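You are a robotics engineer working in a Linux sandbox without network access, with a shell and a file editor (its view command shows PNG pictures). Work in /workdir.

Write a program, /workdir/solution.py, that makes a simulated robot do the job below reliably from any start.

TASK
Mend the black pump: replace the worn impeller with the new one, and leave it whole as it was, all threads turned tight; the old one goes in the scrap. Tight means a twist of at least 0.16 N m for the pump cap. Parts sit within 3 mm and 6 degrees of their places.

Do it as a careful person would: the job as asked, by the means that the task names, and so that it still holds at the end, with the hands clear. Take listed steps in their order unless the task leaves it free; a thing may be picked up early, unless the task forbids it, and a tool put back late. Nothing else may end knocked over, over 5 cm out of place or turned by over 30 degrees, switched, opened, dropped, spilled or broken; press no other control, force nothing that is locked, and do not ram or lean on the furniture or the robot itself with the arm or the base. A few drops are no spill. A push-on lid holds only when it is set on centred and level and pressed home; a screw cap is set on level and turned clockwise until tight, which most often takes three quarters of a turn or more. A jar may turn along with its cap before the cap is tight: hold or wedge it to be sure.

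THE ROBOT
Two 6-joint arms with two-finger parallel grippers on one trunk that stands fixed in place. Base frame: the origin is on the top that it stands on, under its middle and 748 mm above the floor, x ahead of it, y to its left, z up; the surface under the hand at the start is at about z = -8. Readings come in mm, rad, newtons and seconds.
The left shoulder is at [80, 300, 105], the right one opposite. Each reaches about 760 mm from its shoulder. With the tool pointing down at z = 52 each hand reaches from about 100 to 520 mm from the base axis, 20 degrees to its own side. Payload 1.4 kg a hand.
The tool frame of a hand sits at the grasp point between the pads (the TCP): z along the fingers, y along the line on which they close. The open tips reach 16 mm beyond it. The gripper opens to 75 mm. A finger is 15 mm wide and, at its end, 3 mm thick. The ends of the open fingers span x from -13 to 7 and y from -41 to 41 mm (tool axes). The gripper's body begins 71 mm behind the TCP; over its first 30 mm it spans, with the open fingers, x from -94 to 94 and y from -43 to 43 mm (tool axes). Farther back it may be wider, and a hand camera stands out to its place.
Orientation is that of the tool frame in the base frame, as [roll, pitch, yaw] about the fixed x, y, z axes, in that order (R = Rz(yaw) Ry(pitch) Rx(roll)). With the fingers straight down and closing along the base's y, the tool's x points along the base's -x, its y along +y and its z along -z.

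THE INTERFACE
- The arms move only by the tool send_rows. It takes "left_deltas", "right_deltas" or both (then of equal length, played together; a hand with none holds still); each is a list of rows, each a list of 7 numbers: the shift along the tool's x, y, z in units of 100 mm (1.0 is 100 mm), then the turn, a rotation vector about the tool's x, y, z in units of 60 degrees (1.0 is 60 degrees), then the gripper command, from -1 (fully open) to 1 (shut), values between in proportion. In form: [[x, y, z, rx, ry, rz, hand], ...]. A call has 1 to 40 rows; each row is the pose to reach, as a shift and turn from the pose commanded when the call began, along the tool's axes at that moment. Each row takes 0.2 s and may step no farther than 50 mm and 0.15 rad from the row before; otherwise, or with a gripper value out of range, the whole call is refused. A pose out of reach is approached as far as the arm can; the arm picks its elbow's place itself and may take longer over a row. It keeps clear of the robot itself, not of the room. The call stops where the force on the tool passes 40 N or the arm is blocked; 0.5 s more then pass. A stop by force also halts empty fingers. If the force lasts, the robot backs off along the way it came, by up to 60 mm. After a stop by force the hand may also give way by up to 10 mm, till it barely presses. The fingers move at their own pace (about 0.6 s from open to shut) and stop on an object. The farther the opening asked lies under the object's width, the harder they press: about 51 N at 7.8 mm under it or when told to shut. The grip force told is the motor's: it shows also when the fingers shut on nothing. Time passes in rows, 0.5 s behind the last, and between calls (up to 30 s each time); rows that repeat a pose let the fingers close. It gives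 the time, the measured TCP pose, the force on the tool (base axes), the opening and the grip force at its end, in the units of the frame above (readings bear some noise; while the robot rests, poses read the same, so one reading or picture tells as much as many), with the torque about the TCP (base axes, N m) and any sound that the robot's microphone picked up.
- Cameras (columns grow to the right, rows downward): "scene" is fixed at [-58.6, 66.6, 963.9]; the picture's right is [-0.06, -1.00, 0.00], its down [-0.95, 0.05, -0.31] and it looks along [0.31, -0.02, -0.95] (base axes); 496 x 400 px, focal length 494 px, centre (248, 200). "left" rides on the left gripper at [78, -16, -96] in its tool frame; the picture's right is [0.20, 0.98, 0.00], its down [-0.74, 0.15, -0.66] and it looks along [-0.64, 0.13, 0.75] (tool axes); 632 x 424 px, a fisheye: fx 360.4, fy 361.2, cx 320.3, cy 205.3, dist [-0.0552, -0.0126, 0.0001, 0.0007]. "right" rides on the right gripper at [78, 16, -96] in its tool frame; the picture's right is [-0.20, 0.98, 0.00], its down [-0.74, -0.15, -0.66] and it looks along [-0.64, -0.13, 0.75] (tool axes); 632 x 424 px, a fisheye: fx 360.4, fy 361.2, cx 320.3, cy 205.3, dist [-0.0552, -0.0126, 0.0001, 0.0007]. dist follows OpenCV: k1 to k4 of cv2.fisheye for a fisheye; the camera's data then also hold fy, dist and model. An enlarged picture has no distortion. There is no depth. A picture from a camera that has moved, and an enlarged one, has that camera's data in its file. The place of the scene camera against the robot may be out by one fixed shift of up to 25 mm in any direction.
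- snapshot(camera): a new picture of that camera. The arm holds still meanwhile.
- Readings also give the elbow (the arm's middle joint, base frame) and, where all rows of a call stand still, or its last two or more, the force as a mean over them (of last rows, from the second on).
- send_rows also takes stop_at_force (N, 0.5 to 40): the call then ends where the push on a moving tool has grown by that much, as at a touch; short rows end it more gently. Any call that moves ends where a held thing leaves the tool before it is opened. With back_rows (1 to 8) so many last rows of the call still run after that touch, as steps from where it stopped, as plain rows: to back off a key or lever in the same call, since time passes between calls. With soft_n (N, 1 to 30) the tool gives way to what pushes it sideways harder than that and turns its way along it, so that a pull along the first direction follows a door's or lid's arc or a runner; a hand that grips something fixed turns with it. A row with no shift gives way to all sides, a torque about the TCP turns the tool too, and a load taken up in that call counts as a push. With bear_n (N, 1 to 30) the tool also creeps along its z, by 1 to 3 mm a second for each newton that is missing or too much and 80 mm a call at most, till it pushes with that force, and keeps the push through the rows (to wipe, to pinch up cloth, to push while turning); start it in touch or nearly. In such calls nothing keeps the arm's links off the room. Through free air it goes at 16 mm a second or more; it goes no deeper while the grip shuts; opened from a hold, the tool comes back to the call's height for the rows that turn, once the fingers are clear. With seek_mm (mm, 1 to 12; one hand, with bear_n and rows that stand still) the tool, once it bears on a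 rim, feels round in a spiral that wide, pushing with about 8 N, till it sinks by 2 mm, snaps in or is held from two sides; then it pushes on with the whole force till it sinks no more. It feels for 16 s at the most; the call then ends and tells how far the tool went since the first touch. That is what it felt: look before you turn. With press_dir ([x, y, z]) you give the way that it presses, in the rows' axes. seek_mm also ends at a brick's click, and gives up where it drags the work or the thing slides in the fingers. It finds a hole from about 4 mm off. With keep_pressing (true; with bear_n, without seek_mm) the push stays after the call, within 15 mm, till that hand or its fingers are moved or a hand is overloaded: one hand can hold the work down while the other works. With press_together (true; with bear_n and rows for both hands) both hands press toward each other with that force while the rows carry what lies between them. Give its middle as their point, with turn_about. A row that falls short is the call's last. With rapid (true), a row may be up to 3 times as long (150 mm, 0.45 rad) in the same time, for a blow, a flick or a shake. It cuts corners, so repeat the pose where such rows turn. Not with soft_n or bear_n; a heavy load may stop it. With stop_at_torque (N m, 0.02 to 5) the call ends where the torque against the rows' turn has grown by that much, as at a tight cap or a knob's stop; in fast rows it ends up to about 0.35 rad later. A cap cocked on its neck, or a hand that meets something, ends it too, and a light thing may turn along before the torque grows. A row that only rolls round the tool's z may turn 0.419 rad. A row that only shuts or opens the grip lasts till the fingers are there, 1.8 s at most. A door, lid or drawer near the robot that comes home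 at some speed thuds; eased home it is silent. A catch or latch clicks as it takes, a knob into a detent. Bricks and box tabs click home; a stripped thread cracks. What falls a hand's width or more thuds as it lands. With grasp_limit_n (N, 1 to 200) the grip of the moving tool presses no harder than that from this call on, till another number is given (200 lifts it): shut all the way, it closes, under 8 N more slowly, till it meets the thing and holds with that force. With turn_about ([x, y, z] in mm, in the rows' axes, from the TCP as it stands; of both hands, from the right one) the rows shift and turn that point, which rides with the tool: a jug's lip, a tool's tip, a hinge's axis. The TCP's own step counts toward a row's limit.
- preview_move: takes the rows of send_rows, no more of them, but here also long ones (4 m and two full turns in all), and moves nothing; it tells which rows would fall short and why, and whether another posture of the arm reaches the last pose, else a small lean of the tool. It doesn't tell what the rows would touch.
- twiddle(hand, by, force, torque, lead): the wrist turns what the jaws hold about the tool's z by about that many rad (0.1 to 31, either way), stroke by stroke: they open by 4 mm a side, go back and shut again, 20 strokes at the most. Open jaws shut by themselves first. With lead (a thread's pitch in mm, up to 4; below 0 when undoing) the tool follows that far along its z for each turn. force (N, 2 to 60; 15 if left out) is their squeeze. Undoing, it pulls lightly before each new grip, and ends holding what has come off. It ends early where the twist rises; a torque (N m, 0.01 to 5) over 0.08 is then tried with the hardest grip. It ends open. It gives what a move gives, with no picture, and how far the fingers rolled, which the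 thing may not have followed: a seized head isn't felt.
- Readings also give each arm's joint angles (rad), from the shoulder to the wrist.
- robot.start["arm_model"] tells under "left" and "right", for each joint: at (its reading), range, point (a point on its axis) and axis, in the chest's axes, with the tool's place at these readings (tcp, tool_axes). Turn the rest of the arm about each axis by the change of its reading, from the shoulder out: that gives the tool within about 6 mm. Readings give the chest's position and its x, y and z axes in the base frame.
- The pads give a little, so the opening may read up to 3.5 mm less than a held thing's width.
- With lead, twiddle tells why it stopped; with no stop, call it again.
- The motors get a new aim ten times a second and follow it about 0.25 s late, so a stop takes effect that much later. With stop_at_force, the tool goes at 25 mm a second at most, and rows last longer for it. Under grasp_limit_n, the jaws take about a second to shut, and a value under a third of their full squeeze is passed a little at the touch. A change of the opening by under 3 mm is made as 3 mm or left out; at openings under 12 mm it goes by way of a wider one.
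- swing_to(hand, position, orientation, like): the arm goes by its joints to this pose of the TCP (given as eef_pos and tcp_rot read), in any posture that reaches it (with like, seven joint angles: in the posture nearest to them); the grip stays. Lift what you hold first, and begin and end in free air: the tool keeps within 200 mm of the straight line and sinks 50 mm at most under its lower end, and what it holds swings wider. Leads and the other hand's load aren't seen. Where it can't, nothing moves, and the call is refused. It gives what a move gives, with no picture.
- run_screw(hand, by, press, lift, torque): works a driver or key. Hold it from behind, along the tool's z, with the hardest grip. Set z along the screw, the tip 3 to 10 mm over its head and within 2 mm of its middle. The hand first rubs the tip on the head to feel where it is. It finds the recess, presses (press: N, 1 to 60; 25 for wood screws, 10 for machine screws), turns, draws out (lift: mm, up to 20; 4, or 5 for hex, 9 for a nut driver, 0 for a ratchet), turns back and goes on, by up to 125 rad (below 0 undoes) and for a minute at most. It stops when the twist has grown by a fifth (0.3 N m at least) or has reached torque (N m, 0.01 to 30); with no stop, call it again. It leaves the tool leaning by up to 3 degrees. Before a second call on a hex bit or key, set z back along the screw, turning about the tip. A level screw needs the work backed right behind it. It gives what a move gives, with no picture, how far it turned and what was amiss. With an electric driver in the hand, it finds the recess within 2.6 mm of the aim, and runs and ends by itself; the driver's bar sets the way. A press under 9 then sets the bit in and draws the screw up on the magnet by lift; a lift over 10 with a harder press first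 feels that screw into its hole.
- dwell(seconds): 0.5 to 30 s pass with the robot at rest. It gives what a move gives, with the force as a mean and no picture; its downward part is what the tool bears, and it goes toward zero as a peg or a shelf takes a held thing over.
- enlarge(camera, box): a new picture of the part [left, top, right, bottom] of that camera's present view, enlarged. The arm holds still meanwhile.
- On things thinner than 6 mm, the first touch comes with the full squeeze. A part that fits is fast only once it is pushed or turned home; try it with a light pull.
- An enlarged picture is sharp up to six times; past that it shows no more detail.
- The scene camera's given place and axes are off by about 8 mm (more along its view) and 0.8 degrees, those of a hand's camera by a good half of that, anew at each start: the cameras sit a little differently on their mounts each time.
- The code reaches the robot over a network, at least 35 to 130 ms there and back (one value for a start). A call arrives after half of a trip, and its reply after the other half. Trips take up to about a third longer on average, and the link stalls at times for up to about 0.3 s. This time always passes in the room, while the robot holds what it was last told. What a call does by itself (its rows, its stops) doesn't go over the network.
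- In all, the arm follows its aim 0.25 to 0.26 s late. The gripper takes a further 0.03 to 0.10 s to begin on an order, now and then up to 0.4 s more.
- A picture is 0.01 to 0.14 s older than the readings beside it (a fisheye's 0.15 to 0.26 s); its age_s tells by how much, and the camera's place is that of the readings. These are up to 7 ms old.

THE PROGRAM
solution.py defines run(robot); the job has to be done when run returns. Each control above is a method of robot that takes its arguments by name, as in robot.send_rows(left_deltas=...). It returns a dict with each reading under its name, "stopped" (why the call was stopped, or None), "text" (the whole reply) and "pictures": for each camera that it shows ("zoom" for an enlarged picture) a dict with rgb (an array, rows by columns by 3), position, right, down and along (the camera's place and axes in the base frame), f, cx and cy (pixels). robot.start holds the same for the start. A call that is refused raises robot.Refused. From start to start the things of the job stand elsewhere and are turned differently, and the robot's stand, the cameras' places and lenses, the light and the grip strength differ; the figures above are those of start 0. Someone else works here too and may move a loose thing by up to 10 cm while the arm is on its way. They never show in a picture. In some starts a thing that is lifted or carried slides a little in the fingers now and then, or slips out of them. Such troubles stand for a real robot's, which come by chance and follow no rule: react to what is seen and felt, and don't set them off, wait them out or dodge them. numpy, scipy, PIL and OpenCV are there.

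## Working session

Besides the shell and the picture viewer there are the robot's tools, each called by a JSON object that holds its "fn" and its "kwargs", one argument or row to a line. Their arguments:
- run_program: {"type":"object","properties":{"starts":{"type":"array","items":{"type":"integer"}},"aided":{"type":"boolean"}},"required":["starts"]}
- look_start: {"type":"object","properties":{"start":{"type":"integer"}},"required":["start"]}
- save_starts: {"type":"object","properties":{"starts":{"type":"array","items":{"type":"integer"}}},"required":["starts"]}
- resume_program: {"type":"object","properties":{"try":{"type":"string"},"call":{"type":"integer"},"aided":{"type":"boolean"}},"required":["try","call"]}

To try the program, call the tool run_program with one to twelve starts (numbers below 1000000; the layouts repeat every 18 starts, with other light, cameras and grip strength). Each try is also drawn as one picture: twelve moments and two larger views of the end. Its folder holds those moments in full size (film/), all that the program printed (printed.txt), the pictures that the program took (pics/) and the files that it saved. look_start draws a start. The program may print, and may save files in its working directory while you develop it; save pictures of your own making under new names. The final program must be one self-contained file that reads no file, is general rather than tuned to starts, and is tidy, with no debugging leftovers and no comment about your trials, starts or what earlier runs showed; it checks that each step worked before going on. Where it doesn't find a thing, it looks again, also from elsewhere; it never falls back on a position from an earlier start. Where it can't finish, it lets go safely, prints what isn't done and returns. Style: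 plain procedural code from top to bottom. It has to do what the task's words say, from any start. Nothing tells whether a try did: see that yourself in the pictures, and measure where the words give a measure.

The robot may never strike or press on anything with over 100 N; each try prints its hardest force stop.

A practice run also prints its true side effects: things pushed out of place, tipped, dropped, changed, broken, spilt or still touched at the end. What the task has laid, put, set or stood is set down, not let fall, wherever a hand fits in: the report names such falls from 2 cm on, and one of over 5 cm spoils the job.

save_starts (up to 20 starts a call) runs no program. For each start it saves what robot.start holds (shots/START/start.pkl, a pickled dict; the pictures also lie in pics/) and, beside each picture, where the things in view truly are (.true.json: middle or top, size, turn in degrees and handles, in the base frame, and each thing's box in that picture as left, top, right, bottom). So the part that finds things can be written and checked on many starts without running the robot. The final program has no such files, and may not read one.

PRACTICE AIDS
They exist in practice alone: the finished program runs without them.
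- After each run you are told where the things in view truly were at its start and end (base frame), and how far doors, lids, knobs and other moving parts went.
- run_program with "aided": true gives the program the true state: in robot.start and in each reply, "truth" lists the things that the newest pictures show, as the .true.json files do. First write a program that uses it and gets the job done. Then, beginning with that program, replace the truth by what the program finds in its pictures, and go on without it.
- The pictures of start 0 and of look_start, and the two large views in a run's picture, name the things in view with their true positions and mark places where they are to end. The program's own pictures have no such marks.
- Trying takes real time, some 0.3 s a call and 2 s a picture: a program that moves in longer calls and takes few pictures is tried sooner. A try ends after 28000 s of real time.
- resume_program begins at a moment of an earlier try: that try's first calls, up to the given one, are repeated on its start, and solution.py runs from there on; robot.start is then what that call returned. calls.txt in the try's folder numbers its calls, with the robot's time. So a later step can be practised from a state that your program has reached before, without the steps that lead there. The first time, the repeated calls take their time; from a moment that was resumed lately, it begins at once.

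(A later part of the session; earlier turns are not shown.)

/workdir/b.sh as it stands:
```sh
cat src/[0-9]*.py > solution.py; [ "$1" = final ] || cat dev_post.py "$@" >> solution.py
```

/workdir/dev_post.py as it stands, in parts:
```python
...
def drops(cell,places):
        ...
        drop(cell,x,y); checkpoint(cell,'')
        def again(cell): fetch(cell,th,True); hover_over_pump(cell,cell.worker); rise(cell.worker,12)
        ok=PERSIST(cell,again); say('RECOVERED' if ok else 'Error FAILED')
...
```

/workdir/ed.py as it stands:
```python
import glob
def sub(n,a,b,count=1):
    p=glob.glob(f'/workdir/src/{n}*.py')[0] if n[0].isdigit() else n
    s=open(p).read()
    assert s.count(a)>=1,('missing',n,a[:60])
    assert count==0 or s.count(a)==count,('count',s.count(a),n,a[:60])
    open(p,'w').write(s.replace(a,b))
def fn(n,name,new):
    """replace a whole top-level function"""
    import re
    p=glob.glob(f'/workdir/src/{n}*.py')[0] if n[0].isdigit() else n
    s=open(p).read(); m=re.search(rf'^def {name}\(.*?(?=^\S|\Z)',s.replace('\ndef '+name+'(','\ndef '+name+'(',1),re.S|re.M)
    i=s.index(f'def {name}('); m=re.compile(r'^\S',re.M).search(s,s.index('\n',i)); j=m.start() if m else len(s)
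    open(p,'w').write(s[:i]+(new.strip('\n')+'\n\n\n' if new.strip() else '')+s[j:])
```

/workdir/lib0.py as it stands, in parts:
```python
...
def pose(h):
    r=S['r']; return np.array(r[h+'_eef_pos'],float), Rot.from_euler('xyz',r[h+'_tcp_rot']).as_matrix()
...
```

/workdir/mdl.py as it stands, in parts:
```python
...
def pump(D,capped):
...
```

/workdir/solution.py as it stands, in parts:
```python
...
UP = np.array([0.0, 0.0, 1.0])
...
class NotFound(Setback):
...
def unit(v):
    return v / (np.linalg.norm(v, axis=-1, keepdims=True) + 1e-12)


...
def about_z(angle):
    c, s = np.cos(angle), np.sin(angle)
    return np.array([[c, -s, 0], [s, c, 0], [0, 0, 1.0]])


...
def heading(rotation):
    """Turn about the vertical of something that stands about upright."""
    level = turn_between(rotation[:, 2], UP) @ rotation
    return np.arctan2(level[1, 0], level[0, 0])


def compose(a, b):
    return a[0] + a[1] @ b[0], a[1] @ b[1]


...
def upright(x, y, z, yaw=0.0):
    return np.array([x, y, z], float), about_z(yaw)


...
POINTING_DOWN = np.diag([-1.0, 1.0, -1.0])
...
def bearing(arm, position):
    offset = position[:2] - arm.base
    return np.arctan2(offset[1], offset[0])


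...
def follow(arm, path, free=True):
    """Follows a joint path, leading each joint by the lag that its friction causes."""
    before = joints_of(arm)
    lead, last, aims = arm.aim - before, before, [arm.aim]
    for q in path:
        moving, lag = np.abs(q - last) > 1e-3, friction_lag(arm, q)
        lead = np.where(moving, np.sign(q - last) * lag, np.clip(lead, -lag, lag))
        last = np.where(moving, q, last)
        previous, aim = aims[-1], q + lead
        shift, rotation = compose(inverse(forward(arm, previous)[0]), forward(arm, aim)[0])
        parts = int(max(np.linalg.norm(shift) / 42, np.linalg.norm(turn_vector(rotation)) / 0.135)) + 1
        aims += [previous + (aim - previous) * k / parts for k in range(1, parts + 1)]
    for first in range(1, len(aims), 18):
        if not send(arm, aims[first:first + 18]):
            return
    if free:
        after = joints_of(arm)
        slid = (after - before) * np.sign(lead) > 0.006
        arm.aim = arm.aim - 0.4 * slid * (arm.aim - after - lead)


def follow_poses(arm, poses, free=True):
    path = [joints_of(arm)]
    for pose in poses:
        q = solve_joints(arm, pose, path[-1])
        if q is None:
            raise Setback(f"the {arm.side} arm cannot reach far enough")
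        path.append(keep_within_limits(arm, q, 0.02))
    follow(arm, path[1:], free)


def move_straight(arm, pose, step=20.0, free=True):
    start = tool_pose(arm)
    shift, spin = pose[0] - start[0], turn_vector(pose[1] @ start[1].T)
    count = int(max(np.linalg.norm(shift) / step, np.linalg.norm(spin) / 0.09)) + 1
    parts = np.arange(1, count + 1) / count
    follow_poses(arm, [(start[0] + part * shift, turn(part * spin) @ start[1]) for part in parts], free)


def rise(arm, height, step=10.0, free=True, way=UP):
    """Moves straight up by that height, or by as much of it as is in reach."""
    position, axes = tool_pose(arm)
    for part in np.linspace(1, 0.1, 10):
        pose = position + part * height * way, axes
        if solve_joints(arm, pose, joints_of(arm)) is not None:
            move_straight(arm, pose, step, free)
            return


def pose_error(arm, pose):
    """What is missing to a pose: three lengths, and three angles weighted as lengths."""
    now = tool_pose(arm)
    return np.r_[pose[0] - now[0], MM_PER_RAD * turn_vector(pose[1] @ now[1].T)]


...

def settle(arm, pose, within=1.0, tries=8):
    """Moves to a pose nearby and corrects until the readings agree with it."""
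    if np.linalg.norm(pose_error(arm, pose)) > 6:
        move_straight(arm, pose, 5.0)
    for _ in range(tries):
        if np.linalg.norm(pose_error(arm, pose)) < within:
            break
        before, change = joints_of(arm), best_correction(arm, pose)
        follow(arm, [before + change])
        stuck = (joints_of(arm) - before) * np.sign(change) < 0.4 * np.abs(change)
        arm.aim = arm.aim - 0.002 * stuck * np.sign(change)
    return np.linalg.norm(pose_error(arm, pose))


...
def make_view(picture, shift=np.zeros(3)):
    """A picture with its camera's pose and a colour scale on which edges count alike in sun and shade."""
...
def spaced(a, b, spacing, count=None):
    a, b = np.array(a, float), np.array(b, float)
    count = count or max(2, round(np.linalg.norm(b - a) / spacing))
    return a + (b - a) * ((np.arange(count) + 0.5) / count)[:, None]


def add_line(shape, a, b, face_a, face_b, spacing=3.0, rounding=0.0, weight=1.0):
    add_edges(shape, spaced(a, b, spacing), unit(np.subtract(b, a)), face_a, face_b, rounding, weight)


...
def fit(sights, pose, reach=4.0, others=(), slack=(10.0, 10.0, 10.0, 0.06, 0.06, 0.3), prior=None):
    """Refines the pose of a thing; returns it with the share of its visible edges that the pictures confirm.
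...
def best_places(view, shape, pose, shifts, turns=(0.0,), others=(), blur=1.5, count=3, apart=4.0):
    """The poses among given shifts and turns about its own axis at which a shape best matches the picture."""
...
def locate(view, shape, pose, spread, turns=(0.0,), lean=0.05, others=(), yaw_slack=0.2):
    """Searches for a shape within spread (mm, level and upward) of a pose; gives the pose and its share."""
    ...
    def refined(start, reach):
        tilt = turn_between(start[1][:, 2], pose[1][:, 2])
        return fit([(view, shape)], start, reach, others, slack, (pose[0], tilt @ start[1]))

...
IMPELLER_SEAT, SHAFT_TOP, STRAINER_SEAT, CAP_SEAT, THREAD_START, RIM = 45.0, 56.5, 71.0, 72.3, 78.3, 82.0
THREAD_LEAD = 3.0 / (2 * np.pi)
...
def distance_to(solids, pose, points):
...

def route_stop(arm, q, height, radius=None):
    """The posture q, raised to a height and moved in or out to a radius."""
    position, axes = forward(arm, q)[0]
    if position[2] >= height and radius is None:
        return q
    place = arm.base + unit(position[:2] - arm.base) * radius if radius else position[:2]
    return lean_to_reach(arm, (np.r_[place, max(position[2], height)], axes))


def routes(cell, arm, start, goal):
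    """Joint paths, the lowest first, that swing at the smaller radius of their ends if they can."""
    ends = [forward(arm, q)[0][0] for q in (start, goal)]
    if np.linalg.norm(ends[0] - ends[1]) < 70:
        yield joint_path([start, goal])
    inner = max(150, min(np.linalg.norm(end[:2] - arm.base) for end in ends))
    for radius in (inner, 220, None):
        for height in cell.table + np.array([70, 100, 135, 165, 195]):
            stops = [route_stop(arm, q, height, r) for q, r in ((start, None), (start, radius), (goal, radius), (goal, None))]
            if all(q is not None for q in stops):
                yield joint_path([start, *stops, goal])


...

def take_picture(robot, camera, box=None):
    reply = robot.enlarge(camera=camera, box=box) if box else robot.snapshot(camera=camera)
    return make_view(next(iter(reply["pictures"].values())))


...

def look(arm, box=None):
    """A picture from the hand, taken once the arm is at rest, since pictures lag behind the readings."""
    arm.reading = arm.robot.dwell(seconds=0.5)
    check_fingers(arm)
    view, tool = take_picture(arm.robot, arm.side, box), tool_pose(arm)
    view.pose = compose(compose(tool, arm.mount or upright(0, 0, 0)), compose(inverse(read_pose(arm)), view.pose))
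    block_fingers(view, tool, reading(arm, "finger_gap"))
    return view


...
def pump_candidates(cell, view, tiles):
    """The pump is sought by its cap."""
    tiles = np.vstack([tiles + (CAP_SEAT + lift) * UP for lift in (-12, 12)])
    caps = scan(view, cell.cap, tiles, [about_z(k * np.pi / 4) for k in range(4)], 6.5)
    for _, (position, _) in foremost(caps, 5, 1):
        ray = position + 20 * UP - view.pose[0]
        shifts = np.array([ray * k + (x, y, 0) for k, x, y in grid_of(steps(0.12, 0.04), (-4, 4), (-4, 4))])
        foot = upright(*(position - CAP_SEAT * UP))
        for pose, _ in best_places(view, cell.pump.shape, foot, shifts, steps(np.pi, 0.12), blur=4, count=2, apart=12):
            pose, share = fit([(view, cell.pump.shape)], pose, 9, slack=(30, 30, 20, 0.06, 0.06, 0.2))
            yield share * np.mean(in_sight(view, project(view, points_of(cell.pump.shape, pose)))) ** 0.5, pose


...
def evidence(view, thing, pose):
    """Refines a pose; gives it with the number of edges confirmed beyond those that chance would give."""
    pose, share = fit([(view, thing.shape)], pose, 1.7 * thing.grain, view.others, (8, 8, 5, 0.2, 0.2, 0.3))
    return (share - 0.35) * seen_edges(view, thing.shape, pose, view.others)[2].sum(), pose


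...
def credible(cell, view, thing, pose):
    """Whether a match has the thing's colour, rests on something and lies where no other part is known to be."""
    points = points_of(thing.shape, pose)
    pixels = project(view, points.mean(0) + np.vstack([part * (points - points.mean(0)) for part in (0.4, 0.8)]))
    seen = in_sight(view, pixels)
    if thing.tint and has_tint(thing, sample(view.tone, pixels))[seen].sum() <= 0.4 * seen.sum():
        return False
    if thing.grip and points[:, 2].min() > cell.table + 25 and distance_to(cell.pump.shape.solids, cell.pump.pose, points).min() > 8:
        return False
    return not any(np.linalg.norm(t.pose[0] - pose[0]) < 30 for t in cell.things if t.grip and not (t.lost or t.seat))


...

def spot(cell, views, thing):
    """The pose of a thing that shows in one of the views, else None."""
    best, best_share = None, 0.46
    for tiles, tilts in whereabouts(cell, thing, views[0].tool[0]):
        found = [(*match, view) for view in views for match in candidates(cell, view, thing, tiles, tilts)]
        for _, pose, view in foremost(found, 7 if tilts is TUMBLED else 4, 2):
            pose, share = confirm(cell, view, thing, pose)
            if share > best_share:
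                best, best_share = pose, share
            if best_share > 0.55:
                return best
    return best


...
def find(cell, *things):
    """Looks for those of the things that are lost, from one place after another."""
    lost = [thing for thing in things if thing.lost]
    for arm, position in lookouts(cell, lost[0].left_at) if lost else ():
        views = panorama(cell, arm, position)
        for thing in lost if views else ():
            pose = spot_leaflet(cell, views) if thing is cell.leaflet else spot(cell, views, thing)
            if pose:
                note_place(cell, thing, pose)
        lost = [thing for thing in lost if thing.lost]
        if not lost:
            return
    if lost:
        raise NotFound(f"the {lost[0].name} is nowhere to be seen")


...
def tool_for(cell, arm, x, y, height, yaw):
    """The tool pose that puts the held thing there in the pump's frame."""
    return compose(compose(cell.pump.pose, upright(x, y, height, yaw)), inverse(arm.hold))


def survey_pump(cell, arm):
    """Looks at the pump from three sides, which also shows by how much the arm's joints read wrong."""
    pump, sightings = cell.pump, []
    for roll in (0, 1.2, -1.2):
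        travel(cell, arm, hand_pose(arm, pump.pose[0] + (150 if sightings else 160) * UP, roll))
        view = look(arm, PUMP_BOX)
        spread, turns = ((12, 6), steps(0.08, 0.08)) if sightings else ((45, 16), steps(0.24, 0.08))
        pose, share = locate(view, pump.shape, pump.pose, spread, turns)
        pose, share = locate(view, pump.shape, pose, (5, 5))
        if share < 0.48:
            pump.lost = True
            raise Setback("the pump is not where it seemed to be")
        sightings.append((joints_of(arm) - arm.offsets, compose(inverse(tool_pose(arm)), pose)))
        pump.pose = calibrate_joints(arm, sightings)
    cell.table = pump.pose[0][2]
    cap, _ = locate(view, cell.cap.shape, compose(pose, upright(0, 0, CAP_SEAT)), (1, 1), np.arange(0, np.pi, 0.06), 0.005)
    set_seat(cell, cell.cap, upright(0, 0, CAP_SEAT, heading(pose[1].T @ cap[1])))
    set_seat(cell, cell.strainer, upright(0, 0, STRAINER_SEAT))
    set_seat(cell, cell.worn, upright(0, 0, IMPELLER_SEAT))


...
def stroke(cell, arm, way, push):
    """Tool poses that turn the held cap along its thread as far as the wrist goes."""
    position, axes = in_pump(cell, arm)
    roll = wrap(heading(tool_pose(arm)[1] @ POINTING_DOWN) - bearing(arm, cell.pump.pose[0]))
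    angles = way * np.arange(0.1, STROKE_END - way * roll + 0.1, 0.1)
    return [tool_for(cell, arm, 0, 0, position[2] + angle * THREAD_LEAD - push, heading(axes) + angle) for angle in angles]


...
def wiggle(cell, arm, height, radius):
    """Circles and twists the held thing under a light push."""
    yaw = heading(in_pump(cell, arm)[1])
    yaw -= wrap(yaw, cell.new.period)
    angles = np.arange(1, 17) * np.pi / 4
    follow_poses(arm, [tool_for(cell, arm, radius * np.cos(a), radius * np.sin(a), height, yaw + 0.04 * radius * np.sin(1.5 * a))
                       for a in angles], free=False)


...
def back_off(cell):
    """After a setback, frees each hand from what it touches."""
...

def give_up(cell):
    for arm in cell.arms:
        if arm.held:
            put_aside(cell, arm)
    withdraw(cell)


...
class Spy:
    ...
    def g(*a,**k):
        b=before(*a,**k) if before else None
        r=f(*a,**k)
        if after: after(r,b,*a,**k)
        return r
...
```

```bash
cd /workdir && cat src/20_camera.py src/30_shapes.py src/40_fit.py src/45_fingers.py src/50_parts.py
```

```text
# ---------------------------------------------------------------- pictures

def make_view(picture, shift=np.zeros(3)):
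    """A picture with its camera's pose and a colour scale on which edges count alike in sun and shade."""
    axes = nearest_rotation(np.array([picture["right"], picture["down"], picture["along"]], float).T)
    rgb = picture["rgb"].astype(np.float32)
    return SimpleNamespace(
        pose=(np.array(picture["position"], float) + shift, axes), rgb=rgb, tone=np.log(rgb + 22),
        focal=np.array([picture["f"], picture.get("fy", picture["f"])]),
        centre=np.array([picture["cx"], picture["cy"]]) - 0.5,
        fisheye=picture["dist"] if picture.get("model") == "fisheye" else None,
        size=np.array(rgb.shape[1::-1]), blocked=np.zeros(rgb.shape[:2], np.uint8), fields={})


def project(view, points):
    """Pixels of points; those behind the camera land far outside the picture."""
    local = (points - view.pose[0]) @ view.pose[1]
    if view.fisheye is None:
        plane = local[..., :2] / np.maximum(local[..., 2:], 1e-2)
    else:
        radius = np.linalg.norm(local[..., :2], axis=-1, keepdims=True) + 1e-9
        angle = np.minimum(np.arctan2(radius, local[..., 2:]), 1.45)
        plane = local[..., :2] / radius * angle * np.polyval([*view.fisheye[::-1], 1.0], angle ** 2)
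    return plane * view.focal + view.centre


def sample(image, pixels):
    """Interpolated values of an image at an array of pixels; zero outside."""
    flat = pixels.reshape(-1, 2).astype(np.float32)
    padded = np.pad(flat, ((0, -len(flat) % 512), (0, 0))).reshape(-1, 512, 2)
    values = cv2.remap(image, padded, None, cv2.INTER_LINEAR)
    return values.reshape(-1, *image.shape[2:])[:len(flat)].reshape(*pixels.shape[:-1], *image.shape[2:])


def in_sight(view, pixels):
    inside = np.all((pixels > 3) & (pixels < view.size - 4), axis=-1)
    return inside & (sample(view.blocked, pixels) == 0)


def pixels_per_mm(view, point):
    return view.focal[0] / np.linalg.norm(point - view.pose[0])


def edge_field(view, blur):
    """Per pixel, the edge direction as (cos, sin) of twice its angle, so that clutter averages to zero."""
    blur = max(0.5, round(blur * 2) / 2)
    if blur not in view.fields:
        smooth = cv2.GaussianBlur(view.tone, (0, 0), 0.7 + 0.15 * blur)
        gx, gy = cv2.Sobel(smooth, -1, 1, 0) / 8, cv2.Sobel(smooth, -1, 0, 1) / 8
        xx, yy, xy = (gx * gx).mean(2), (gy * gy).mean(2), (gx * gy).mean(2)
        floor = (0.03 / (1 + 0.15 * blur)) ** 2 + 3 * np.median(xx + yy)
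        field = np.dstack([xx - yy, 2 * xy]) * ((view.blocked == 0) / (xx + yy + floor))[..., None]
        view.fields[blur] = cv2.GaussianBlur(field, (0, 0), blur) * np.float32(np.hypot(1, blur / 1.6))
    return view.fields[blur]


# ---------------------------------------------------------------- shapes
# A shape holds edge samples, round rods whose outline depends on the viewpoint, and solids that hide them.
# An edge sample is: point, tangent, the normals of its two faces, its rounding, its weight.

def new_shape():
    return SimpleNamespace(edges=np.zeros((0, 14)), rods=[], solids=[])


def add_edges(shape, points, tangents, face_a, face_b, rounding=0.0, weight=1.0):
    ones = np.ones((len(points), 1))
    parts = [points, tangents * ones, face_a * ones, face_b * ones, rounding * ones, weight * ones]
    shape.edges = np.vstack([shape.edges, np.hstack(parts)])


def spaced(a, b, spacing, count=None):
    a, b = np.array(a, float), np.array(b, float)
    count = count or max(2, round(np.linalg.norm(b - a) / spacing))
    return a + (b - a) * ((np.arange(count) + 0.5) / count)[:, None]


def add_line(shape, a, b, face_a, face_b, spacing=3.0, rounding=0.0, weight=1.0):
    add_edges(shape, spaced(a, b, spacing), unit(np.subtract(b, a)), face_a, face_b, rounding, weight)


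def add_ring(shape, radius, level, facing=1, axis=2, centre=(0, 0, 0), weight=1.0, spacing=2.5, hole=False):
    """The circle where a cylinder's wall meets an end face that looks along (1) or against (-1) the axis."""
    count = max(12, round(radius) * round(2 * np.pi / spacing))
    angle = (np.arange(count)[:, None] + 0.5) * 2 * np.pi / count
    u, v, w = np.roll(np.eye(3), 2 - axis, axis=0)
    radial = np.cos(angle) * u + np.sin(angle) * v
    points = np.array(centre) + level * w + radius * radial
    add_edges(shape, points, np.cross(w, radial), facing * w, -radial if hole else radial, 0.0, weight)


def add_cylinder(shape, radius, low, high, axis=2, centre=(0, 0, 0), bore=0.0, weight=1.0):
    along = np.eye(3)[axis]
    shape.rods.append((spaced(centre + low * along, centre + high * along, 2.5), along, radius, weight))
    shape.solids.append(("tube", axis, np.array(centre, float), low + 0.3, high - 0.3, radius - 0.3, bore and bore + 0.3))


def add_box(shape, low, high, rounding=0.0, weight=1.0, yaw=0.0, spacing=3.0):
    low, high, frame = np.array(low, float), np.array(high, float), about_z(yaw)
    middle, half = (low + high) / 2, (high - low) / 2 - rounding
    for axis in range(3):
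        i, j = (axis + 1) % 3, (axis + 2) % 3
        for sign_i, sign_j in ((1, 1), (1, -1), (-1, 1), (-1, -1)):
            a, b = sign_i * frame[:, i], sign_j * frame[:, j]
            point, span = frame @ middle + a * half[i] + b * half[j], frame[:, axis] * half[axis]
            add_line(shape, point - span, point + span, a, b, spacing, rounding, weight)
    shrink = 0.3 + 0.35 * rounding
    shape.solids.append(("box", frame, low + shrink, high - shrink))


def slab_span(start, step, low, high):
    step = np.where(np.abs(step) < 1e-9, 1e-9, step)
    a, b = (low - start) / step, (high - start) / step
    return np.minimum(a, b), np.maximum(a, b)


def circle_span(start, step, radius):
    a, b = (step * step).sum(1) + 1e-9, (start * step).sum(1)
    root = np.sqrt(np.maximum(b * b - a * ((start * start).sum(1) - radius ** 2), 0))
    return (-b - root) / a, (-b + root) / a


def hidden(solids, points, eye):
    """Which points a solid hides from the eye."""
    result = np.zeros(len(points), bool)
    for kind, *solid in solids:
        if kind == "box":
            frame, low, high = solid
            enter, leave = slab_span(points @ frame, (eye - points) @ frame, low, high)
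            result |= np.maximum(enter.max(1), 0) < np.minimum(leave.min(1), 1)
            continue
        axis, centre, low, high, radius, bore = solid
        start, step, across = points - centre, eye - points, [i for i in range(3) if i != axis]
        enter, leave = slab_span(start[:, axis], step[:, axis], low, high)
        outer = circle_span(start[:, across], step[:, across], radius)
        inner = circle_span(start[:, across], step[:, across], bore)
        enter, leave = np.maximum(np.maximum(enter, outer[0]), 0), np.minimum(np.minimum(leave, outer[1]), 1)
        result |= (enter < leave) & ((enter < inner[0]) | (leave > inner[1]))
    return result


def outline(shape, eye):
    """Points, tangents and weights of the edges of a shape that show from an eye given in its own frame."""
    point, tangent, a, b = (shape.edges[:, k:k + 3] for k in (0, 3, 6, 9))
    rounding, weight = shape.edges[:, 12:13], shape.edges[:, 13]
    sight = unit(eye - point)
    front_a, front_b = (a * sight).sum(1) > 0.03, (b * sight).sum(1) > 0.03
    crease, bisector, grazing = front_a & front_b, unit(a + b), unit(np.cross(tangent, sight))
    grazing *= np.sign((grazing * bisector).sum(1, keepdims=True))
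    points = [point + rounding * np.where(crease[:, None], bisector, grazing)]
    tangents = [tangent]
    weights = [weight * (front_a | front_b) * np.where(crease, np.where(rounding[:, 0] > 1, 0.0, 0.7), 1.0)]
    for centres, along, radius, rod_weight in shape.rods:
        offset = (eye - centres[0]) - (eye - centres[0]) @ along * along
        cosine = radius / max(radius, np.linalg.norm(offset))
        for side in (1, -1):
            points.append(centres + radius * (cosine * unit(offset) + side * np.sqrt(1 - cosine ** 2) * np.cross(along, unit(offset))))
            tangents.append(np.tile(along, (len(centres), 1)))
            weights.append(np.full(len(centres), rod_weight))
    points, tangents, weights = np.vstack(points), np.vstack(tangents), np.concatenate(weights)
    weights = weights * ~hidden(shape.solids, points, eye)
    return points, tangents, weights


# ---------------------------------------------------------------- fitting shapes to pictures

def behind(view, points, others):
    """Which points are hidden from the camera by some (shape, pose) pairs."""
    result = np.zeros(len(points), bool)
    for shape, (origin, axes) in others:
        result |= hidden(shape.solids, (points - origin) @ axes, (view.pose[0] - origin) @ axes)
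    return result


def seen_edges(view, shape, pose, others=()):
    """Visible edge samples of a shape at a pose, in the base frame; others are (shape, pose) pairs in the way."""
    points, tangents, weights = outline(shape, (view.pose[0] - pose[0]) @ pose[1])
    points, tangents = points @ pose[1].T + pose[0], tangents @ pose[1].T
    keep = (weights > 0) & in_sight(view, project(view, points)) & ~behind(view, points, others)
    return points[keep], tangents[keep], weights[keep]


def pixels_and_normals(view, points, tangents):
    pixels = project(view, points)
    along = unit(project(view, points + tangents) - pixels)
    return pixels, along[..., ::-1] * [1, -1]


def edge_agreement(view, points, tangents, blur):
    """How well the picture shows an edge of the right direction at each sample."""
    pixels, normals = pixels_and_normals(view, points, tangents)
    field = sample(edge_field(view, blur), pixels)
    nx, ny = normals[..., 0], normals[..., 1]
    return field[..., 0] * (nx * nx - ny * ny) + field[..., 1] * 2 * nx * ny


def edge_candidates(view, pixels, normals, reach):
    """Offsets and strengths of the steps in colour across each edge sample."""
    offsets = np.arange(-reach - 2, reach + 3, dtype=float)
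    along = normals[:, ::-1] * [1, -1]
    grid = (pixels[:, None, None] + offsets[:, None, None] * normals[:, None, None]
            + np.arange(-3.0, 3.1, 1.5)[:, None] * along[:, None, None])
    profile = sample(view.tone, np.clip(grid, 0, view.size - 1)).mean(2)
    slope = np.sqrt(((profile[:, 2:] - profile[:, :-2]) ** 2).mean(2)) / 2
    left, middle, right = slope[:, :-2], slope[:, 1:-1], slope[:, 2:]
    peak = (middle > left) & (middle >= right)
    exact = offsets[2:-2] + peak * 0.5 * (right - left) / np.maximum(2 * middle - left - right, 1e-6)
    floor = 0.014 + 2 * np.percentile(slope, 30)
    return exact, peak * middle ** 2 / (middle ** 2 + floor ** 2) * (0.6 + 0.4 * np.minimum(middle / 0.15, 1))


def edge_measurements(view, shape, pose, width, others):
    """Edge candidates across each visible edge sample, and how the samples move with the pose."""
    points, tangents, weights = seen_edges(view, shape, pose, others)
    if len(points) < 12:
        return None
    pixels, normals = pixels_and_normals(view, points, tangents)
    offsets, strengths = edge_candidates(view, pixels, normals, int(2.5 * width + 2))
    slope = np.stack([((project(view, points + 0.1 * e) - pixels) * normals).sum(1) * 10 for e in np.eye(3)], 1)
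    return offsets, strengths, weights, np.hstack([slope, np.cross(points - pose[0], slope)])


def fit(sights, pose, reach=4.0, others=(), slack=(10.0, 10.0, 10.0, 0.06, 0.06, 0.3), prior=None):
    """Refines the pose of a thing; returns it with the share of its visible edges that the pictures confirm.

    sights are (view, shape) pairs; reach is how far off (mm) an edge may be at first;
    slack is how far the pose may stray from the prior one.
    """
    prior = prior or pose
    scale = pixels_per_mm(sights[0][0], pose[0])
    finest, share, stiffness = max(0.7, 0.22 * scale), 0.0, 1 / np.array(slack) ** 2
    for width in [*np.geomspace(max(reach * scale / 2, finest), finest, 6), finest]:
        measured = [edge_measurements(view, shape, pose, width, others) for view, shape in sights]
        if None in measured:
            return pose, 0.0
        offsets, strengths, weights, jacobian = (np.concatenate(part) for part in zip(*measured))
        astray = np.r_[pose[0] - prior[0], turn_vector(pose[1] @ prior[1].T)]
        step = np.zeros(6)
        for _ in range(5):
            likely = strengths * np.exp(-0.5 * ((offsets - (jacobian @ step)[:, None]) / width) ** 2)
            total = likely.sum(1)
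            target = (likely * offsets).sum(1) / (total + 1e-9)
            trust = weights * total / (total + 0.15) / (3 * width) ** 2
            step = np.linalg.solve(jacobian.T @ (jacobian * trust[:, None]) + np.diag(stiffness),
                                   jacobian.T @ (trust * target) - stiffness * astray)
        pose = pose[0] + step[:3], turn(step[3:]) @ pose[1]
        near = strengths * np.exp(-0.5 * ((offsets - (jacobian @ step)[:, None]) / (1.5 * finest)) ** 2)
        share = (weights * near.max(1)).sum() / weights.sum()
    return pose, share


def grid_of(*axes):
    return np.stack(np.meshgrid(*axes, indexing="ij"), -1).reshape(-1, len(axes))


def steps(limit, step):
    count = int(np.ceil(limit / step))
    return np.arange(-count, count + 1) * step


def best_places(view, shape, pose, shifts, turns=(0.0,), others=(), blur=1.5, count=3, apart=4.0):
    """The poses among given shifts and turns about its own axis at which a shape best matches the picture."""
    blur *= pixels_per_mm(view, pose[0])
    found = []
    for angle in turns:
        rotation = pose[1] @ about_z(angle)
        points, tangents, weights = seen_edges(view, shape, (pose[0], rotation), others)
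        if len(points) < 12:
            continue
        pick = slice(None, None, len(points) // 160 + 1)
        scores = edge_agreement(view, points[pick] + shifts[:, None], tangents[pick], blur) @ weights[pick]
        scores /= weights[pick].sum()
        found += [(scores[k], angle, shifts[k]) for k in np.argsort(-scores)[:20 * count]]
    kept = []
    for score, angle, shift in sorted(found, key=lambda entry: -entry[0]):
        if len(kept) < count and all(np.linalg.norm(shift - s) + 30 * abs(angle - a) > apart for _, a, s in kept):
            kept.append((score, angle, shift))
    return [((pose[0] + shift, pose[1] @ about_z(angle)), score) for score, angle, shift in kept]


def locate(view, shape, pose, spread, turns=(0.0,), lean=0.05, others=(), yaw_slack=0.2):
    """Searches for a shape within spread (mm, level and upward) of a pose; gives the pose and its share."""
    step = max(1.2, spread[0] / 9)
    shifts = grid_of(steps(spread[0], step), steps(spread[0], step), steps(spread[1], 1.6 * step)) @ pose[1].T
    slack = (spread[0], spread[0], max(spread[1], 0.5), lean, lean, yaw_slack)

    def refined(start, reach):
        tilt = turn_between(start[1][:, 2], pose[1][:, 2])
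        return fit([(view, shape)], start, reach, others, slack, (pose[0], tilt @ start[1]))

    places = best_places(view, shape, pose, shifts, turns, others, 0.6 * step, 4, 2 * step)
    best = max([refined(pose, 1.5)] + [refined(place, 1.3 * step + 1) for place, _ in places], key=lambda found: found[1])
    for _ in range(2 if lean > 0.02 and best[1] > 0 else 0):
        position, axes = best[0]
        pivot = position + axes[:, 2] * shape.edges[:, 2].min()
        tilts = [turn(0.028 * np.array([np.cos(a), np.sin(a), 0])) for a in np.arange(6) * np.pi / 3]
        starts = [(pivot + tilt @ (position - pivot), tilt @ axes) for tilt in tilts]
        starts += [(position + lift * axes[:, 2], axes) for lift in (-2, 2)]
        rival = max((refined(start, 1.5) for start in starts), key=lambda found: found[1])
        if rival[1] < best[1] + 0.005:
            break
        best = rival
    return best


# ---------------------------------------------------------------- the hand in its own camera

FINGER_BOX = [170, 90, 480, 298]
# Along a finger, in the tool frame: z, x of the side nearest the camera, x of the far side, thickness.
FINGER_STATIONS = [(16.0, 5.7, -5.3, 2.6), (-0.4, 6.0, -19.7, 5.5), (-11.3, 6.0, -25.8, 7.5),
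                   (-45.0, 6.1, -44.6, 21.5), (-75.0, 8.0, -50.0, 34.0)]


def finger_corners(gap, sign):
    return np.array([[(near, sign * gap / 2, z), (near, sign * (gap / 2 + thick), z),
                      (far, sign * (gap / 2 + thick), z), (far, sign * gap / 2, z)]
                     for z, near, far, thick in FINGER_STATIONS])


def finger_shape(gap):
    """The outline of the open fingers as the hand's camera sees it."""
    shape, toward = new_shape(), np.array([1.0, 0, 0])
    for sign in (1, -1):
        corners = finger_corners(gap, sign)
        lines = [(corners[0, 0], corners[0, 1]), (corners[0, 0], corners[0, 3])]
        lines += [(a[k], b[k]) for a, b in zip(corners[:3], corners[1:4]) for k in (1, 3)]
        for a, b in lines:
            add_edges(shape, spaced(a, b, 0, 3 + int(np.linalg.norm(b - a) / 2.5)), unit(b - a), toward, toward)
    return shape


def block_fingers(view, tool, gap):
    """Marks the pixels that the fingers cover."""
    for sign in (1, -1):
        corners = finger_corners(gap, sign) @ tool[1].T + tool[0]
        for a, b in zip(corners[:-1], corners[1:]):
            hull = cv2.convexHull(np.round(project(view, np.vstack([a, (a + b) / 2, b]))).astype(np.int32))
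            cv2.fillConvexPoly(view.blocked, hull, 255)
            cv2.polylines(view.blocked, [hull], True, 255, 1 + 2 * round(view.focal[0] / 170))


def locate_fingers(sights, tool):
    """Where the fingers are according to the uncorrected camera, and how well they show."""
    shifts = grid_of(*[steps(14, 1.4)] * 3) @ tool[1].T
    scores = 0
    for view, shape in sights:
        points, tangents, _ = seen_edges(view, shape, tool)
        scores = scores + edge_agreement(view, points[::2] + shifts[:, None], tangents[::2], 4).mean(1)
    slack = (3, 3, 3, 0.005, 0.005, 0.005)
    return max((fit(sights, (tool[0] + shifts[k], tool[1]), 1.6, slack=slack) for k in np.argsort(-scores)[:9:3]),
               key=lambda found: found[1])


# ---------------------------------------------------------------- the things of the job
# Each has its origin in the middle of its underside. Heights in the pump are taken from the table.

IMPELLER_SEAT, SHAFT_TOP, STRAINER_SEAT, CAP_SEAT, THREAD_START, RIM = 45.0, 56.5, 71.0, 72.3, 78.3, 82.0
THREAD_LEAD = 3.0 / (2 * np.pi)
# Tints: the least and the greatest values of log(red / green) and log(red / blue).
RED, BROWN = ((0.28, 0.25), (3, 3)), ((0.06, 0.2), (0.45, 1.0))
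PALE, BLUE = ((-0.35, -0.6), (0.17, 0.42)), ((-3, -3), (-0.1, -0.28))


def pump_shape(cap_height):
    """x points to the yellow block, y along the thin pipe; cap_height is None when the cap is off."""
    shape = new_shape()
    add_box(shape, (-78, -51.8, 0), (78, 51.8, 3), spacing=3.9)
    add_box(shape, (-32, -27, 3), (34.5, 27, 31), weight=0.6)
    add_box(shape, (36.5, -34, 3), (64, 34, 37), rounding=3.8)
    add_cylinder(shape, 33.6, 38, 72, bore=28.5)
    add_ring(shape, 33.6, 38, facing=-1, weight=0.5)
    add_cylinder(shape, 37.2, 71, 72, bore=30.7)
    add_ring(shape, 37.2, 72)
    add_cylinder(shape, 10.9, -71, -32, axis=0, centre=(0, 0, 54.6))
    add_ring(shape, 10.9, -71, facing=-1, axis=0, centre=(0, 0, 54.6))
    add_cylinder(shape, 8.4, 32, 70.6, axis=1, centre=(-10.9, 0, 55))
    add_ring(shape, 8.4, 70.6, axis=1, centre=(-10.9, 0, 55))
    for x, y in grid_of((-68, 68), (-42, 42)):
        add_ring(shape, 4.1, 3.9, centre=(x, y, 0), weight=0.5)
    if cap_height:
        add_cylinder(shape, 37.2, cap_height, cap_height + 22.3)
        add_ring(shape, 37.2, cap_height + 22.3)
    else:
        add_cylinder(shape, 33.3, 72, 81, bore=30.7)
        add_ring(shape, 33.3, 81.7)
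        add_ring(shape, 30.7, 80.9, hole=True)
    return shape


def cap_shape():
    """The grip bar lies along x."""
    shape = new_shape()
    add_cylinder(shape, 37.2, 0, 22.3, bore=34)
    shape.solids.append(("tube", 2, np.zeros(3), 20.6, 22.3, 35, 0))
    add_ring(shape, 37.2, 0, facing=-1)
    add_ring(shape, 34, 0, facing=-1, hole=True)
    add_ring(shape, 34, 20.3, facing=-1, weight=0.6, hole=True)
    add_ring(shape, 37.2, 22.3)
    add_ring(shape, 35.6, 24.6, weight=0.3)
    add_box(shape, (-26.9, -6.4, 22.5), (26.9, 6.4, 42.3), rounding=2.1, spacing=2.1)
    return shape


def add_disc(shape, radius, thickness):
    add_ring(shape, radius, 0, facing=-1, spacing=2)
    add_ring(shape, radius, thickness, spacing=2)
    shape.solids.append(("tube", 2, np.zeros(3), 0.3, thickness - 0.3, radius - 0.3, 0))


def strainer_shape():
    shape = new_shape()
    add_disc(shape, 30.5, 2.5)
    add_cylinder(shape, 6.5, 2.5, 19)
    add_ring(shape, 6.5, 19, spacing=1.5)
    for outer, facing in grid_of((27.0, 21.5, 16.0), (1, -1)):
        add_ring(shape, outer, 1.25 + 1.25 * facing, facing, weight=0.3, hole=True)
        add_ring(shape, outer - 2.7, 1.25 + 1.25 * facing, facing, weight=0.3)
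    return shape


def impeller_shape():
    """A vane, and a flat of the hexagonal hole, face along x."""
    shape = new_shape()
    add_disc(shape, 24, 2)
    add_cylinder(shape, 7.8, 2, 22.6)
    add_ring(shape, 7.8, 22.6, spacing=1.5)
    add_ring(shape, 4.3, 0, facing=-1, hole=True)
    for k in range(6):
        add_box(shape, (6.5, -0.9, 2), (22.8, 0.9, 10.3), yaw=k * np.pi / 3, spacing=2.3, weight=0.6)
    return shape


def tray_shape():
    """Only the outside of its rolled rim shows well."""
    shape, corner, points, outward = new_shape(), 10.5, [], []
    for k in range(4):
        frame, (far, wide) = about_z(k * np.pi / 2), np.roll((62.5, 47.5), k)
        side = spaced(frame @ (far, corner - wide, 22.3), frame @ (far, wide - corner, 22.3), 3)
        radial = np.array([frame @ about_z(angle)[:, 0] for angle in np.arange(0.5, 5) * np.pi / 10])
        points += [side, frame @ (far - corner, wide - corner, 22.3) + corner * radial]
        outward += [np.tile(frame[:, 0], (len(side), 1)), radial]
        shape.solids.append(("box", frame, np.array([far - 2, 6 - wide, 0]), np.array([far, wide - 6, 23])))
    outward = np.vstack(outward)
    add_edges(shape, np.vstack(points), np.cross(UP, outward), UP, 0.05 * outward - UP, rounding=2.7)
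    return shape


def leaflet_shape():
    """A ruled sheet on a stand that leans back toward +y; its last panel shows the pump from above."""
    shape, frame = new_shape(), turn([-0.47, 0, 0])
    front, foot = -frame[:, 1], np.array([0, -96.5, 0])
    lines = [((x, 0), (x, 297)) for x in (-210, 210)] + [((x, 7), (x, 263)) for x in (-68, 68)]
    lines += [((-210, z), (210, z)) for z in (0, 135, 263, 297)]
    lines += [((x, 16), (x, 93)) for x in (73, 196)] + [((73, z), (196, z)) for z in (16, 93)]
    for (x0, z0), (x1, z1) in lines:
        add_line(shape, foot + frame @ (x0, 0, z0), foot + frame @ (x1, 0, z1), front, front, 8)
    shape.solids.append(("box", frame, foot @ frame + (-210, 0.5, 0), foot @ frame + (210, 60, 297)))
    shape.solids.append(("box", np.eye(3), np.array([-210.0, -60, 0]), np.array([210.0, 96, 60])))
    return shape


def stand_shape(arms):
    """The robot's own post and the plates under its arms."""
    shape = new_shape()
    add_cylinder(shape, 56, -10, 90)
    add_cylinder(shape, 35, 90, 600)
    for arm in arms:
        add_box(shape, np.r_[arm.base - (36, 100), -10], np.r_[arm.base + (36, 100), 20])
    return shape


def make_grip(level, width, opening, facing=1, side=0.0):
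    """Where the pads close on a part, from its top (facing 1) or its underside (-1), and how wide it is there."""
    return SimpleNamespace(level=level, width=width, opening=opening, facing=facing, side=side)


def make_thing(name, shape, radius=0, period=2 * np.pi, tint=None, grain=3.0, top=None, under=None):
    """period is the turn after which it looks the same, grain the size of its finest pattern.

    seat will be its pose in the pump while it is there, left_at the place where it was last known to be.
    """
    return SimpleNamespace(name=name, shape=shape, radius=radius, period=period, tint=tint, grain=grain,
                           top=top, under=under, grip=top, pose=None, seat=None, lost=True, left_at=None)


def make_cell(robot):
    arms = [make_arm(robot, side) for side in ("left", "right")]
    cell = SimpleNamespace(
        robot=robot, arms=arms, worker=arms[0], helper=arms[1], table=-4.0, landmarks=[],
        stand=make_thing("robot's stand", stand_shape(arms)),
        leaflet=make_thing("leaflet", leaflet_shape()),
        pump=make_thing("pump", pump_shape(CAP_SEAT)),
        tray=make_thing("scrap tray", tray_shape(), 75, np.pi, RED),
        cap=make_thing("cap", cap_shape(), 37, np.pi, PALE, 3.0,
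                       make_grip(34, 12.8, 34), make_grip(6, 3.2, 24, -1, 35.5)),
        strainer=make_thing("strainer", strainer_shape(), 31, 0.0, BLUE, 1.5,
                            make_grip(14.5, 13, 26), make_grip(2, 61, 75, -1)),
        worn=make_thing("worn impeller", impeller_shape(), 24, np.pi / 3, BROWN, 2.0,
                        make_grip(19.5, 15.6, 25), make_grip(2, 48, 64, -1)),
        new=make_thing("new impeller", impeller_shape(), 24, np.pi / 3, PALE, 2.0,
                       make_grip(18.5, 15.6, 26), make_grip(2, 48, 64, -1)))
    cell.stand.pose, cell.stand.lost = upright(0, 0, 0), False
    cell.things = [cell.stand, cell.leaflet, cell.pump, cell.tray, cell.cap, cell.strainer, cell.worn, cell.new]
    return cell


def points_of(shape, pose):
    return shape.edges[:, :3] @ pose[1].T + pose[0]


def tilt_of(axes):
    return np.arccos(np.clip(axes[2, 2], -1, 1))
```

```bash
cd /workdir && cat > lint.py <<'EOF'
import ast,re,collections,sys
src=open('/workdir/solution.py').read(); t=ast.parse(src)
loads=collections.Counter(n.id for n in ast.walk(t) if isinstance(n,ast.Name) and isinstance(n.ctx,ast.Load))
top=set()
for n in t.body:
    if isinstance(n,(ast.FunctionDef,ast.ClassDef)): names=[n.name]
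    elif isinstance(n,ast.Assign): names=[m.id for x in n.targets for m in ast.walk(x) if isinstance(m,ast.Name)]
    elif isinstance(n,(ast.Import,ast.ImportFrom)): names=[a.asname or a.name for a in n.names]
    else: names=[]
    for m in names:
        if m in top: print('twice',m)
        top.add(m)
        if not loads[m] and m!='run': print('unused',m)
import builtins
for f in [n for n in t.body if isinstance(n,ast.FunctionDef)]:
    L={n.id for n in ast.walk(f) if isinstance(n,ast.Name) and isinstance(n.ctx,ast.Load)}
    S={n.id for n in ast.walk(f) if isinstance(n,ast.Name) and isinstance(n.ctx,ast.Store)}|{a.arg for a in ast.walk(f) if isinstance(a,ast.arg)}|{g.name for g in ast.walk(f) if isinstance(g,ast.FunctionDef) and g is not f}|{h.name for h in ast.walk(f) if isinstance(h,ast.ExceptHandler) and h.name}
    for m in S-L-{'_'}: print('unused local',f.name,m)
    for m in L-S-top-set(dir(builtins)): print('UNDEFINED',f.name,m)
    for m in S&top: print('shadows',f.name,m)
    # defaults never overridden
    args=[a.arg for a in f.args.args]; nd=len(f.args.defaults)
    calls=[c for c in ast.walk(t) if isinstance(c,ast.Call) and isinstance(c.func,ast.Name) and c.func.id==f.name]
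    for i in range(len(args)-nd,len(args)):
        given=[len(c.args)>i or any(k.arg==args[i] for k in c.keywords) or any(isinstance(a,ast.Starred) for a in c.args) for c in calls]
        if calls and not any(given): print('never given',f.name,args[i])
        if calls and all(given): print('always given',f.name,args[i])
attrs=collections.Counter(n.attr for n in ast.walk(t) if isinstance(n,ast.Attribute) and isinstance(n.ctx,ast.Load))
for c in ast.walk(t):
    if isinstance(c,ast.Call) and getattr(c.func,'id','')=='SimpleNamespace':
        for k in c.keywords:
            if not attrs[k.arg]: print('unused attr',k.arg)
for i,l in enumerate(src.split('\n'),1):
    if len(l)>120: print('long',i,len(l),l.strip()[:70])
print(len(src.split('\n')),'lines')
EOF
sh b.sh final; python3 lint.py
```

```text
always given follow_poses free
always given move_straight step
always given rise step
always given settle within
never given make_view shift
always given add_line spacing
never given add_cylinder weight
shadows outline sight
always given fit reach
always given fit slack
always given best_places turns
always given best_places blur
always given best_places count
always given best_places apart
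never given locate yaw_slack
never given hand_pose lean
always given route_stop radius
always given take_picture box
always given look box
shadows choose_landing spot
unused attr rgb
long 404 122 shape.solids.append(("tube", axis, np.array(centre, float), low + 0.3,
long 466 135 points.append(centres + radius * (cosine * unit(offset) + side * np.sq
long 601 122 best = max([refined(pose, 1.5)] + [refined(place, 1.3 * step + 1) for 
long 872 123 return np.array(position, float), about_z(bearing(arm, position)) @ tu
long 909 126 stops = [route_stop(arm, q, height, r) for q, r in ((start, None), (st
long 1167 133 if thing.grip and points[:, 2].min() > cell.table + 25 and distance_to
long 1546 123 cap, _ = locate(view, cell.cap.shape, compose(pose, upright(0, 0, CAP_
long 1581 123 return [tool_for(cell, arm, 0, 0, position[2] + angle * THREAD_LEAD - 
long 1665 129 follow_poses(arm, [tool_for(cell, arm, radius * np.cos(a), radius * np
1835 lines
```

```bash
cd /workdir && cp -r src bak/src_056 && cat > /tmp/e.py <<'EOF'
exec(open('/workdir/ed.py').read())
sub('20','def make_view(picture, shift=np.zeros(3)):','def make_view(picture):')
sub('20','pose=(np.array(picture["position"], float) + shift, axes), rgb=rgb, tone=np.log(rgb + 22),','pose=(np.array(picture["position"], float), axes), tone=np.log(rgb + 22),')
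sub('10','def follow_poses(arm, poses, free=True):','def follow_poses(arm, poses, free):')
sub('10','def move_straight(arm, pose, step=20.0, free=True):','def move_straight(arm, pose, step, free=True):')
sub('10','def rise(arm, height, step=10.0, free=True, way=UP):','def rise(arm, height, step, free=True, way=UP):')
sub('10','def settle(arm, pose, within=1.0, tries=8):','def settle(arm, pose, within, tries=8):')
sub('10','''        arm.aim = arm.aim - 0.002 * stuck * np.sign(change)
    return np.linalg.norm(pose_error(arm, pose))
''','''        arm.aim = arm.aim - 0.002 * stuck * np.sign(change)
''')
sub('10','"""Follows a joint path, leading each joint by the lag that its friction causes."""','"""Follows a joint path, leading each joint by the lag that its friction causes; free means through free air."""')
fn('30','add_cylinder','''
def add_cylinder(shape, radius, low, high, axis=2, centre=(0, 0, 0), bore=0.0):
    along, centre = np.eye(3)[axis], np.array(centre, float)
    shape.rods.append((spaced(centre + low * along, centre + high * along, 2.5), along, radius))
    shape.solids.append(("tube", axis, centre, low + 0.3, high - 0.3, radius - 0.3, bore and bore + 0.3))
''')
sub('30','def add_line(shape, a, b, face_a, face_b, spacing=3.0,','def add_line(shape, a, b, face_a, face_b, spacing,')
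sub('30','''    sight = unit(eye - point)
    front_a, front_b = (a * sight).sum(1) > 0.03, (b * sight).sum(1) > 0.03
    crease, bisector, grazing = front_a & front_b, unit(a + b), unit(np.cross(tangent, sight))
''','''    ray = unit(eye - point)
    front_a, front_b = (a * ray).sum(1) > 0.03, (b * ray).sum(1) > 0.03
    crease, bisector, grazing = front_a & front_b, unit(a + b), unit(np.cross(tangent, ray))
''')
sub('30','''    for centres, along, radius, rod_weight in shape.rods:
''','''    for centres, along, radius in shape.rods:
''')
sub('30','''        for side in (1, -1):
            points.append(centres + radius * (cosine * unit(offset) + side * np.sqrt(1 - cosine ** 2) * np.cross(along, unit(offset))))
            tangents.append(np.tile(along, (len(centres), 1)))
            weights.append(np.full(len(centres), rod_weight))
''','''        sideways = np.sqrt(1 - cosine ** 2) * np.cross(along, unit(offset))
        for side in (1, -1):
            points.append(centres + radius * (cosine * unit(offset) + side * sideways))
            tangents.append(np.tile(along, (len(centres), 1)))
            weights.append(np.ones(len(centres)))
''')
sub('40','def fit(sights, pose, reach=4.0, others=(), slack=(10.0, 10.0, 10.0, 0.06, 0.06, 0.3), prior=None):','def fit(sights, pose, reach, slack, others=(), prior=None):')
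sub('40','fit([(view, shape)], start, reach, others, slack, (pose[0], tilt @ start[1]))','fit([(view, shape)], start, reach, slack, others, (pose[0], tilt @ start[1]))')
sub('65','1.7 * thing.grain, view.others, (8, 8, 5, 0.2, 0.2, 0.3))','1.7 * thing.grain, (8, 8, 5, 0.2, 0.2, 0.3), view.others)')
sub('40','def best_places(view, shape, pose, shifts, turns=(0.0,), others=(), blur=1.5, count=3, apart=4.0):','def best_places(view, shape, pose, shifts, turns, blur, count, apart, others=()):')
sub('40','''    places = best_places(view, shape, pose, shifts, turns, others, 0.6 * step, 4, 2 * step)
    best = max([refined(pose, 1.5)] + [refined(place, 1.3 * step + 1) for place, _ in places], key=lambda found: found[1])
''','''    places = best_places(view, shape, pose, shifts, turns, 0.6 * step, 4, 2 * step, others)
    fits = [refined(pose, 1.5)] + [refined(place, 1.3 * step + 1) for place in places]
    best = max(fits, key=lambda found: found[1])
''')
sub('40','return [((pose[0] + shift, pose[1] @ about_z(angle)), score) for score, angle, shift in kept]','return [(pose[0] + shift, pose[1] @ about_z(angle)) for _, angle, shift in kept]')
sub('65','for pose, _ in best_places(','for pose in best_places(')
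sub('40','def locate(view, shape, pose, spread, turns=(0.0,), lean=0.05, others=(), yaw_slack=0.2):','def locate(view, shape, pose, spread, turns=(0.0,), lean=0.05, others=()):')
sub('40','lean, lean, yaw_slack)','lean, lean, 0.2)')
fn('55','hand_pose','''
def hand_pose(arm, position, roll=0.0):
    """Fingers down, rolled from the arm's own direction."""
    return np.array(position, float), about_z(bearing(arm, position) + roll) @ POINTING_DOWN
''')
sub('55','''        for height in cell.table + np.array([70, 100, 135, 165, 195]):
            stops = [route_stop(arm, q, height, r) for q, r in ((start, None), (start, radius), (goal, radius), (goal, None))]
''','''        corners = (start, None), (start, radius), (goal, radius), (goal, None)
        for height in cell.table + np.array([70, 100, 135, 165, 195]):
            stops = [route_stop(arm, q, height, r) for q, r in corners]
''')
sub('55','def route_stop(arm, q, height, radius=None):','def route_stop(arm, q, height, radius):')
sub('55','"""The posture q, raised to a height and moved in or out to a radius."""','"""The posture q, raised to a height and, unless that is None, moved in or out to a radius."""')
sub('60','def take_picture(robot, camera, box=None):','def take_picture(robot, camera, box):')
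sub('60','def look(arm, box=None):','def look(arm, box):')
sub('65','''    if thing.grip and points[:, 2].min() > cell.table + 25 and distance_to(cell.pump.shape.solids, cell.pump.pose, points).min() > 8:
''','''    aloft = thing.grip and points[:, 2].min() > cell.table + 25
    if aloft and distance_to(cell.pump.shape.solids, cell.pump.pose, points).min() > 8:
''')
sub('80','''    cap, _ = locate(view, cell.cap.shape, compose(pose, upright(0, 0, CAP_SEAT)), (1, 1), np.arange(0, np.pi, 0.06), 0.005)
''','''    seated = compose(pose, upright(0, 0, CAP_SEAT))
    cap, _ = locate(view, cell.cap.shape, seated, (1, 1), np.arange(0, np.pi, 0.06), 0.005)
''')
sub('80','''    return [tool_for(cell, arm, 0, 0, position[2] + angle * THREAD_LEAD - push, heading(axes) + angle) for angle in angles]
''','''    height, yaw = position[2] - push, heading(axes)
    return [tool_for(cell, arm, 0, 0, height + angle * THREAD_LEAD, yaw + angle) for angle in angles]
''')
sub('80','''    follow_poses(arm, [tool_for(cell, arm, radius * np.cos(a), radius * np.sin(a), height, yaw + 0.04 * radius * np.sin(1.5 * a))
                       for a in angles], free=False)
''','''    sways = radius * np.c_[np.cos(angles), np.sin(angles), 0.04 * np.sin(1.5 * angles)]
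    follow_poses(arm, [tool_for(cell, arm, x, y, height, yaw + twist) for x, y, twist in sways], free=False)
''')
sub('80','''def give_up(cell):
    for arm in cell.arms:''','''def give_up(cell):
    back_off(cell)
    for arm in cell.arms:''')
sub('dev_post.py','rise(cell.worker,12)','rise(cell.worker,12,10)')
EOF
python3 /tmp/e.py && sh b.sh final && python3 lint.py && grep -n "fit(" solution.py | grep -v "^.*def " | cut -c1-170; grep -n "settle(" solution.py | grep -v "^[0-9]*: *settle\|def "
```

```text
shadows choose_landing spot
1841 lines
598:        return fit([(view, shape)], start, reach, slack, others, (pose[0], tilt @ start[1]))
660:    return max((fit(sights, (tool[0] + shifts[k], tool[1]), 1.6, slack=slack) for k in np.argsort(-scores)[:9:3]),
1122:            pose, share = fit([(view, cell.pump.shape)], pose, 9, slack=(30, 30, 20, 0.06, 0.06, 0.2))
1146:    pose, share = fit([(view, thing.shape)], pose, 1.7 * thing.grain, (8, 8, 5, 0.2, 0.2, 0.3), view.others)
1220:        fits += [fit(sights, pose, 12, slack=(20, 20, 2, 0.01, 0.01, 0.1))] if sights else []
```

```bash
cd /workdir && cat > /tmp/e.py <<'EOF'
exec(open('/workdir/ed.py').read())
sub('65','def spot(cell, views, thing):','def spot_thing(cell, views, thing):')
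sub('65','else spot(cell, views, thing)','else spot_thing(cell, views, thing)')
EOF
python3 /tmp/e.py && sh b.sh final && python3 lint.py && cp -r src bak/src_057
```

```text
1841 lines
```

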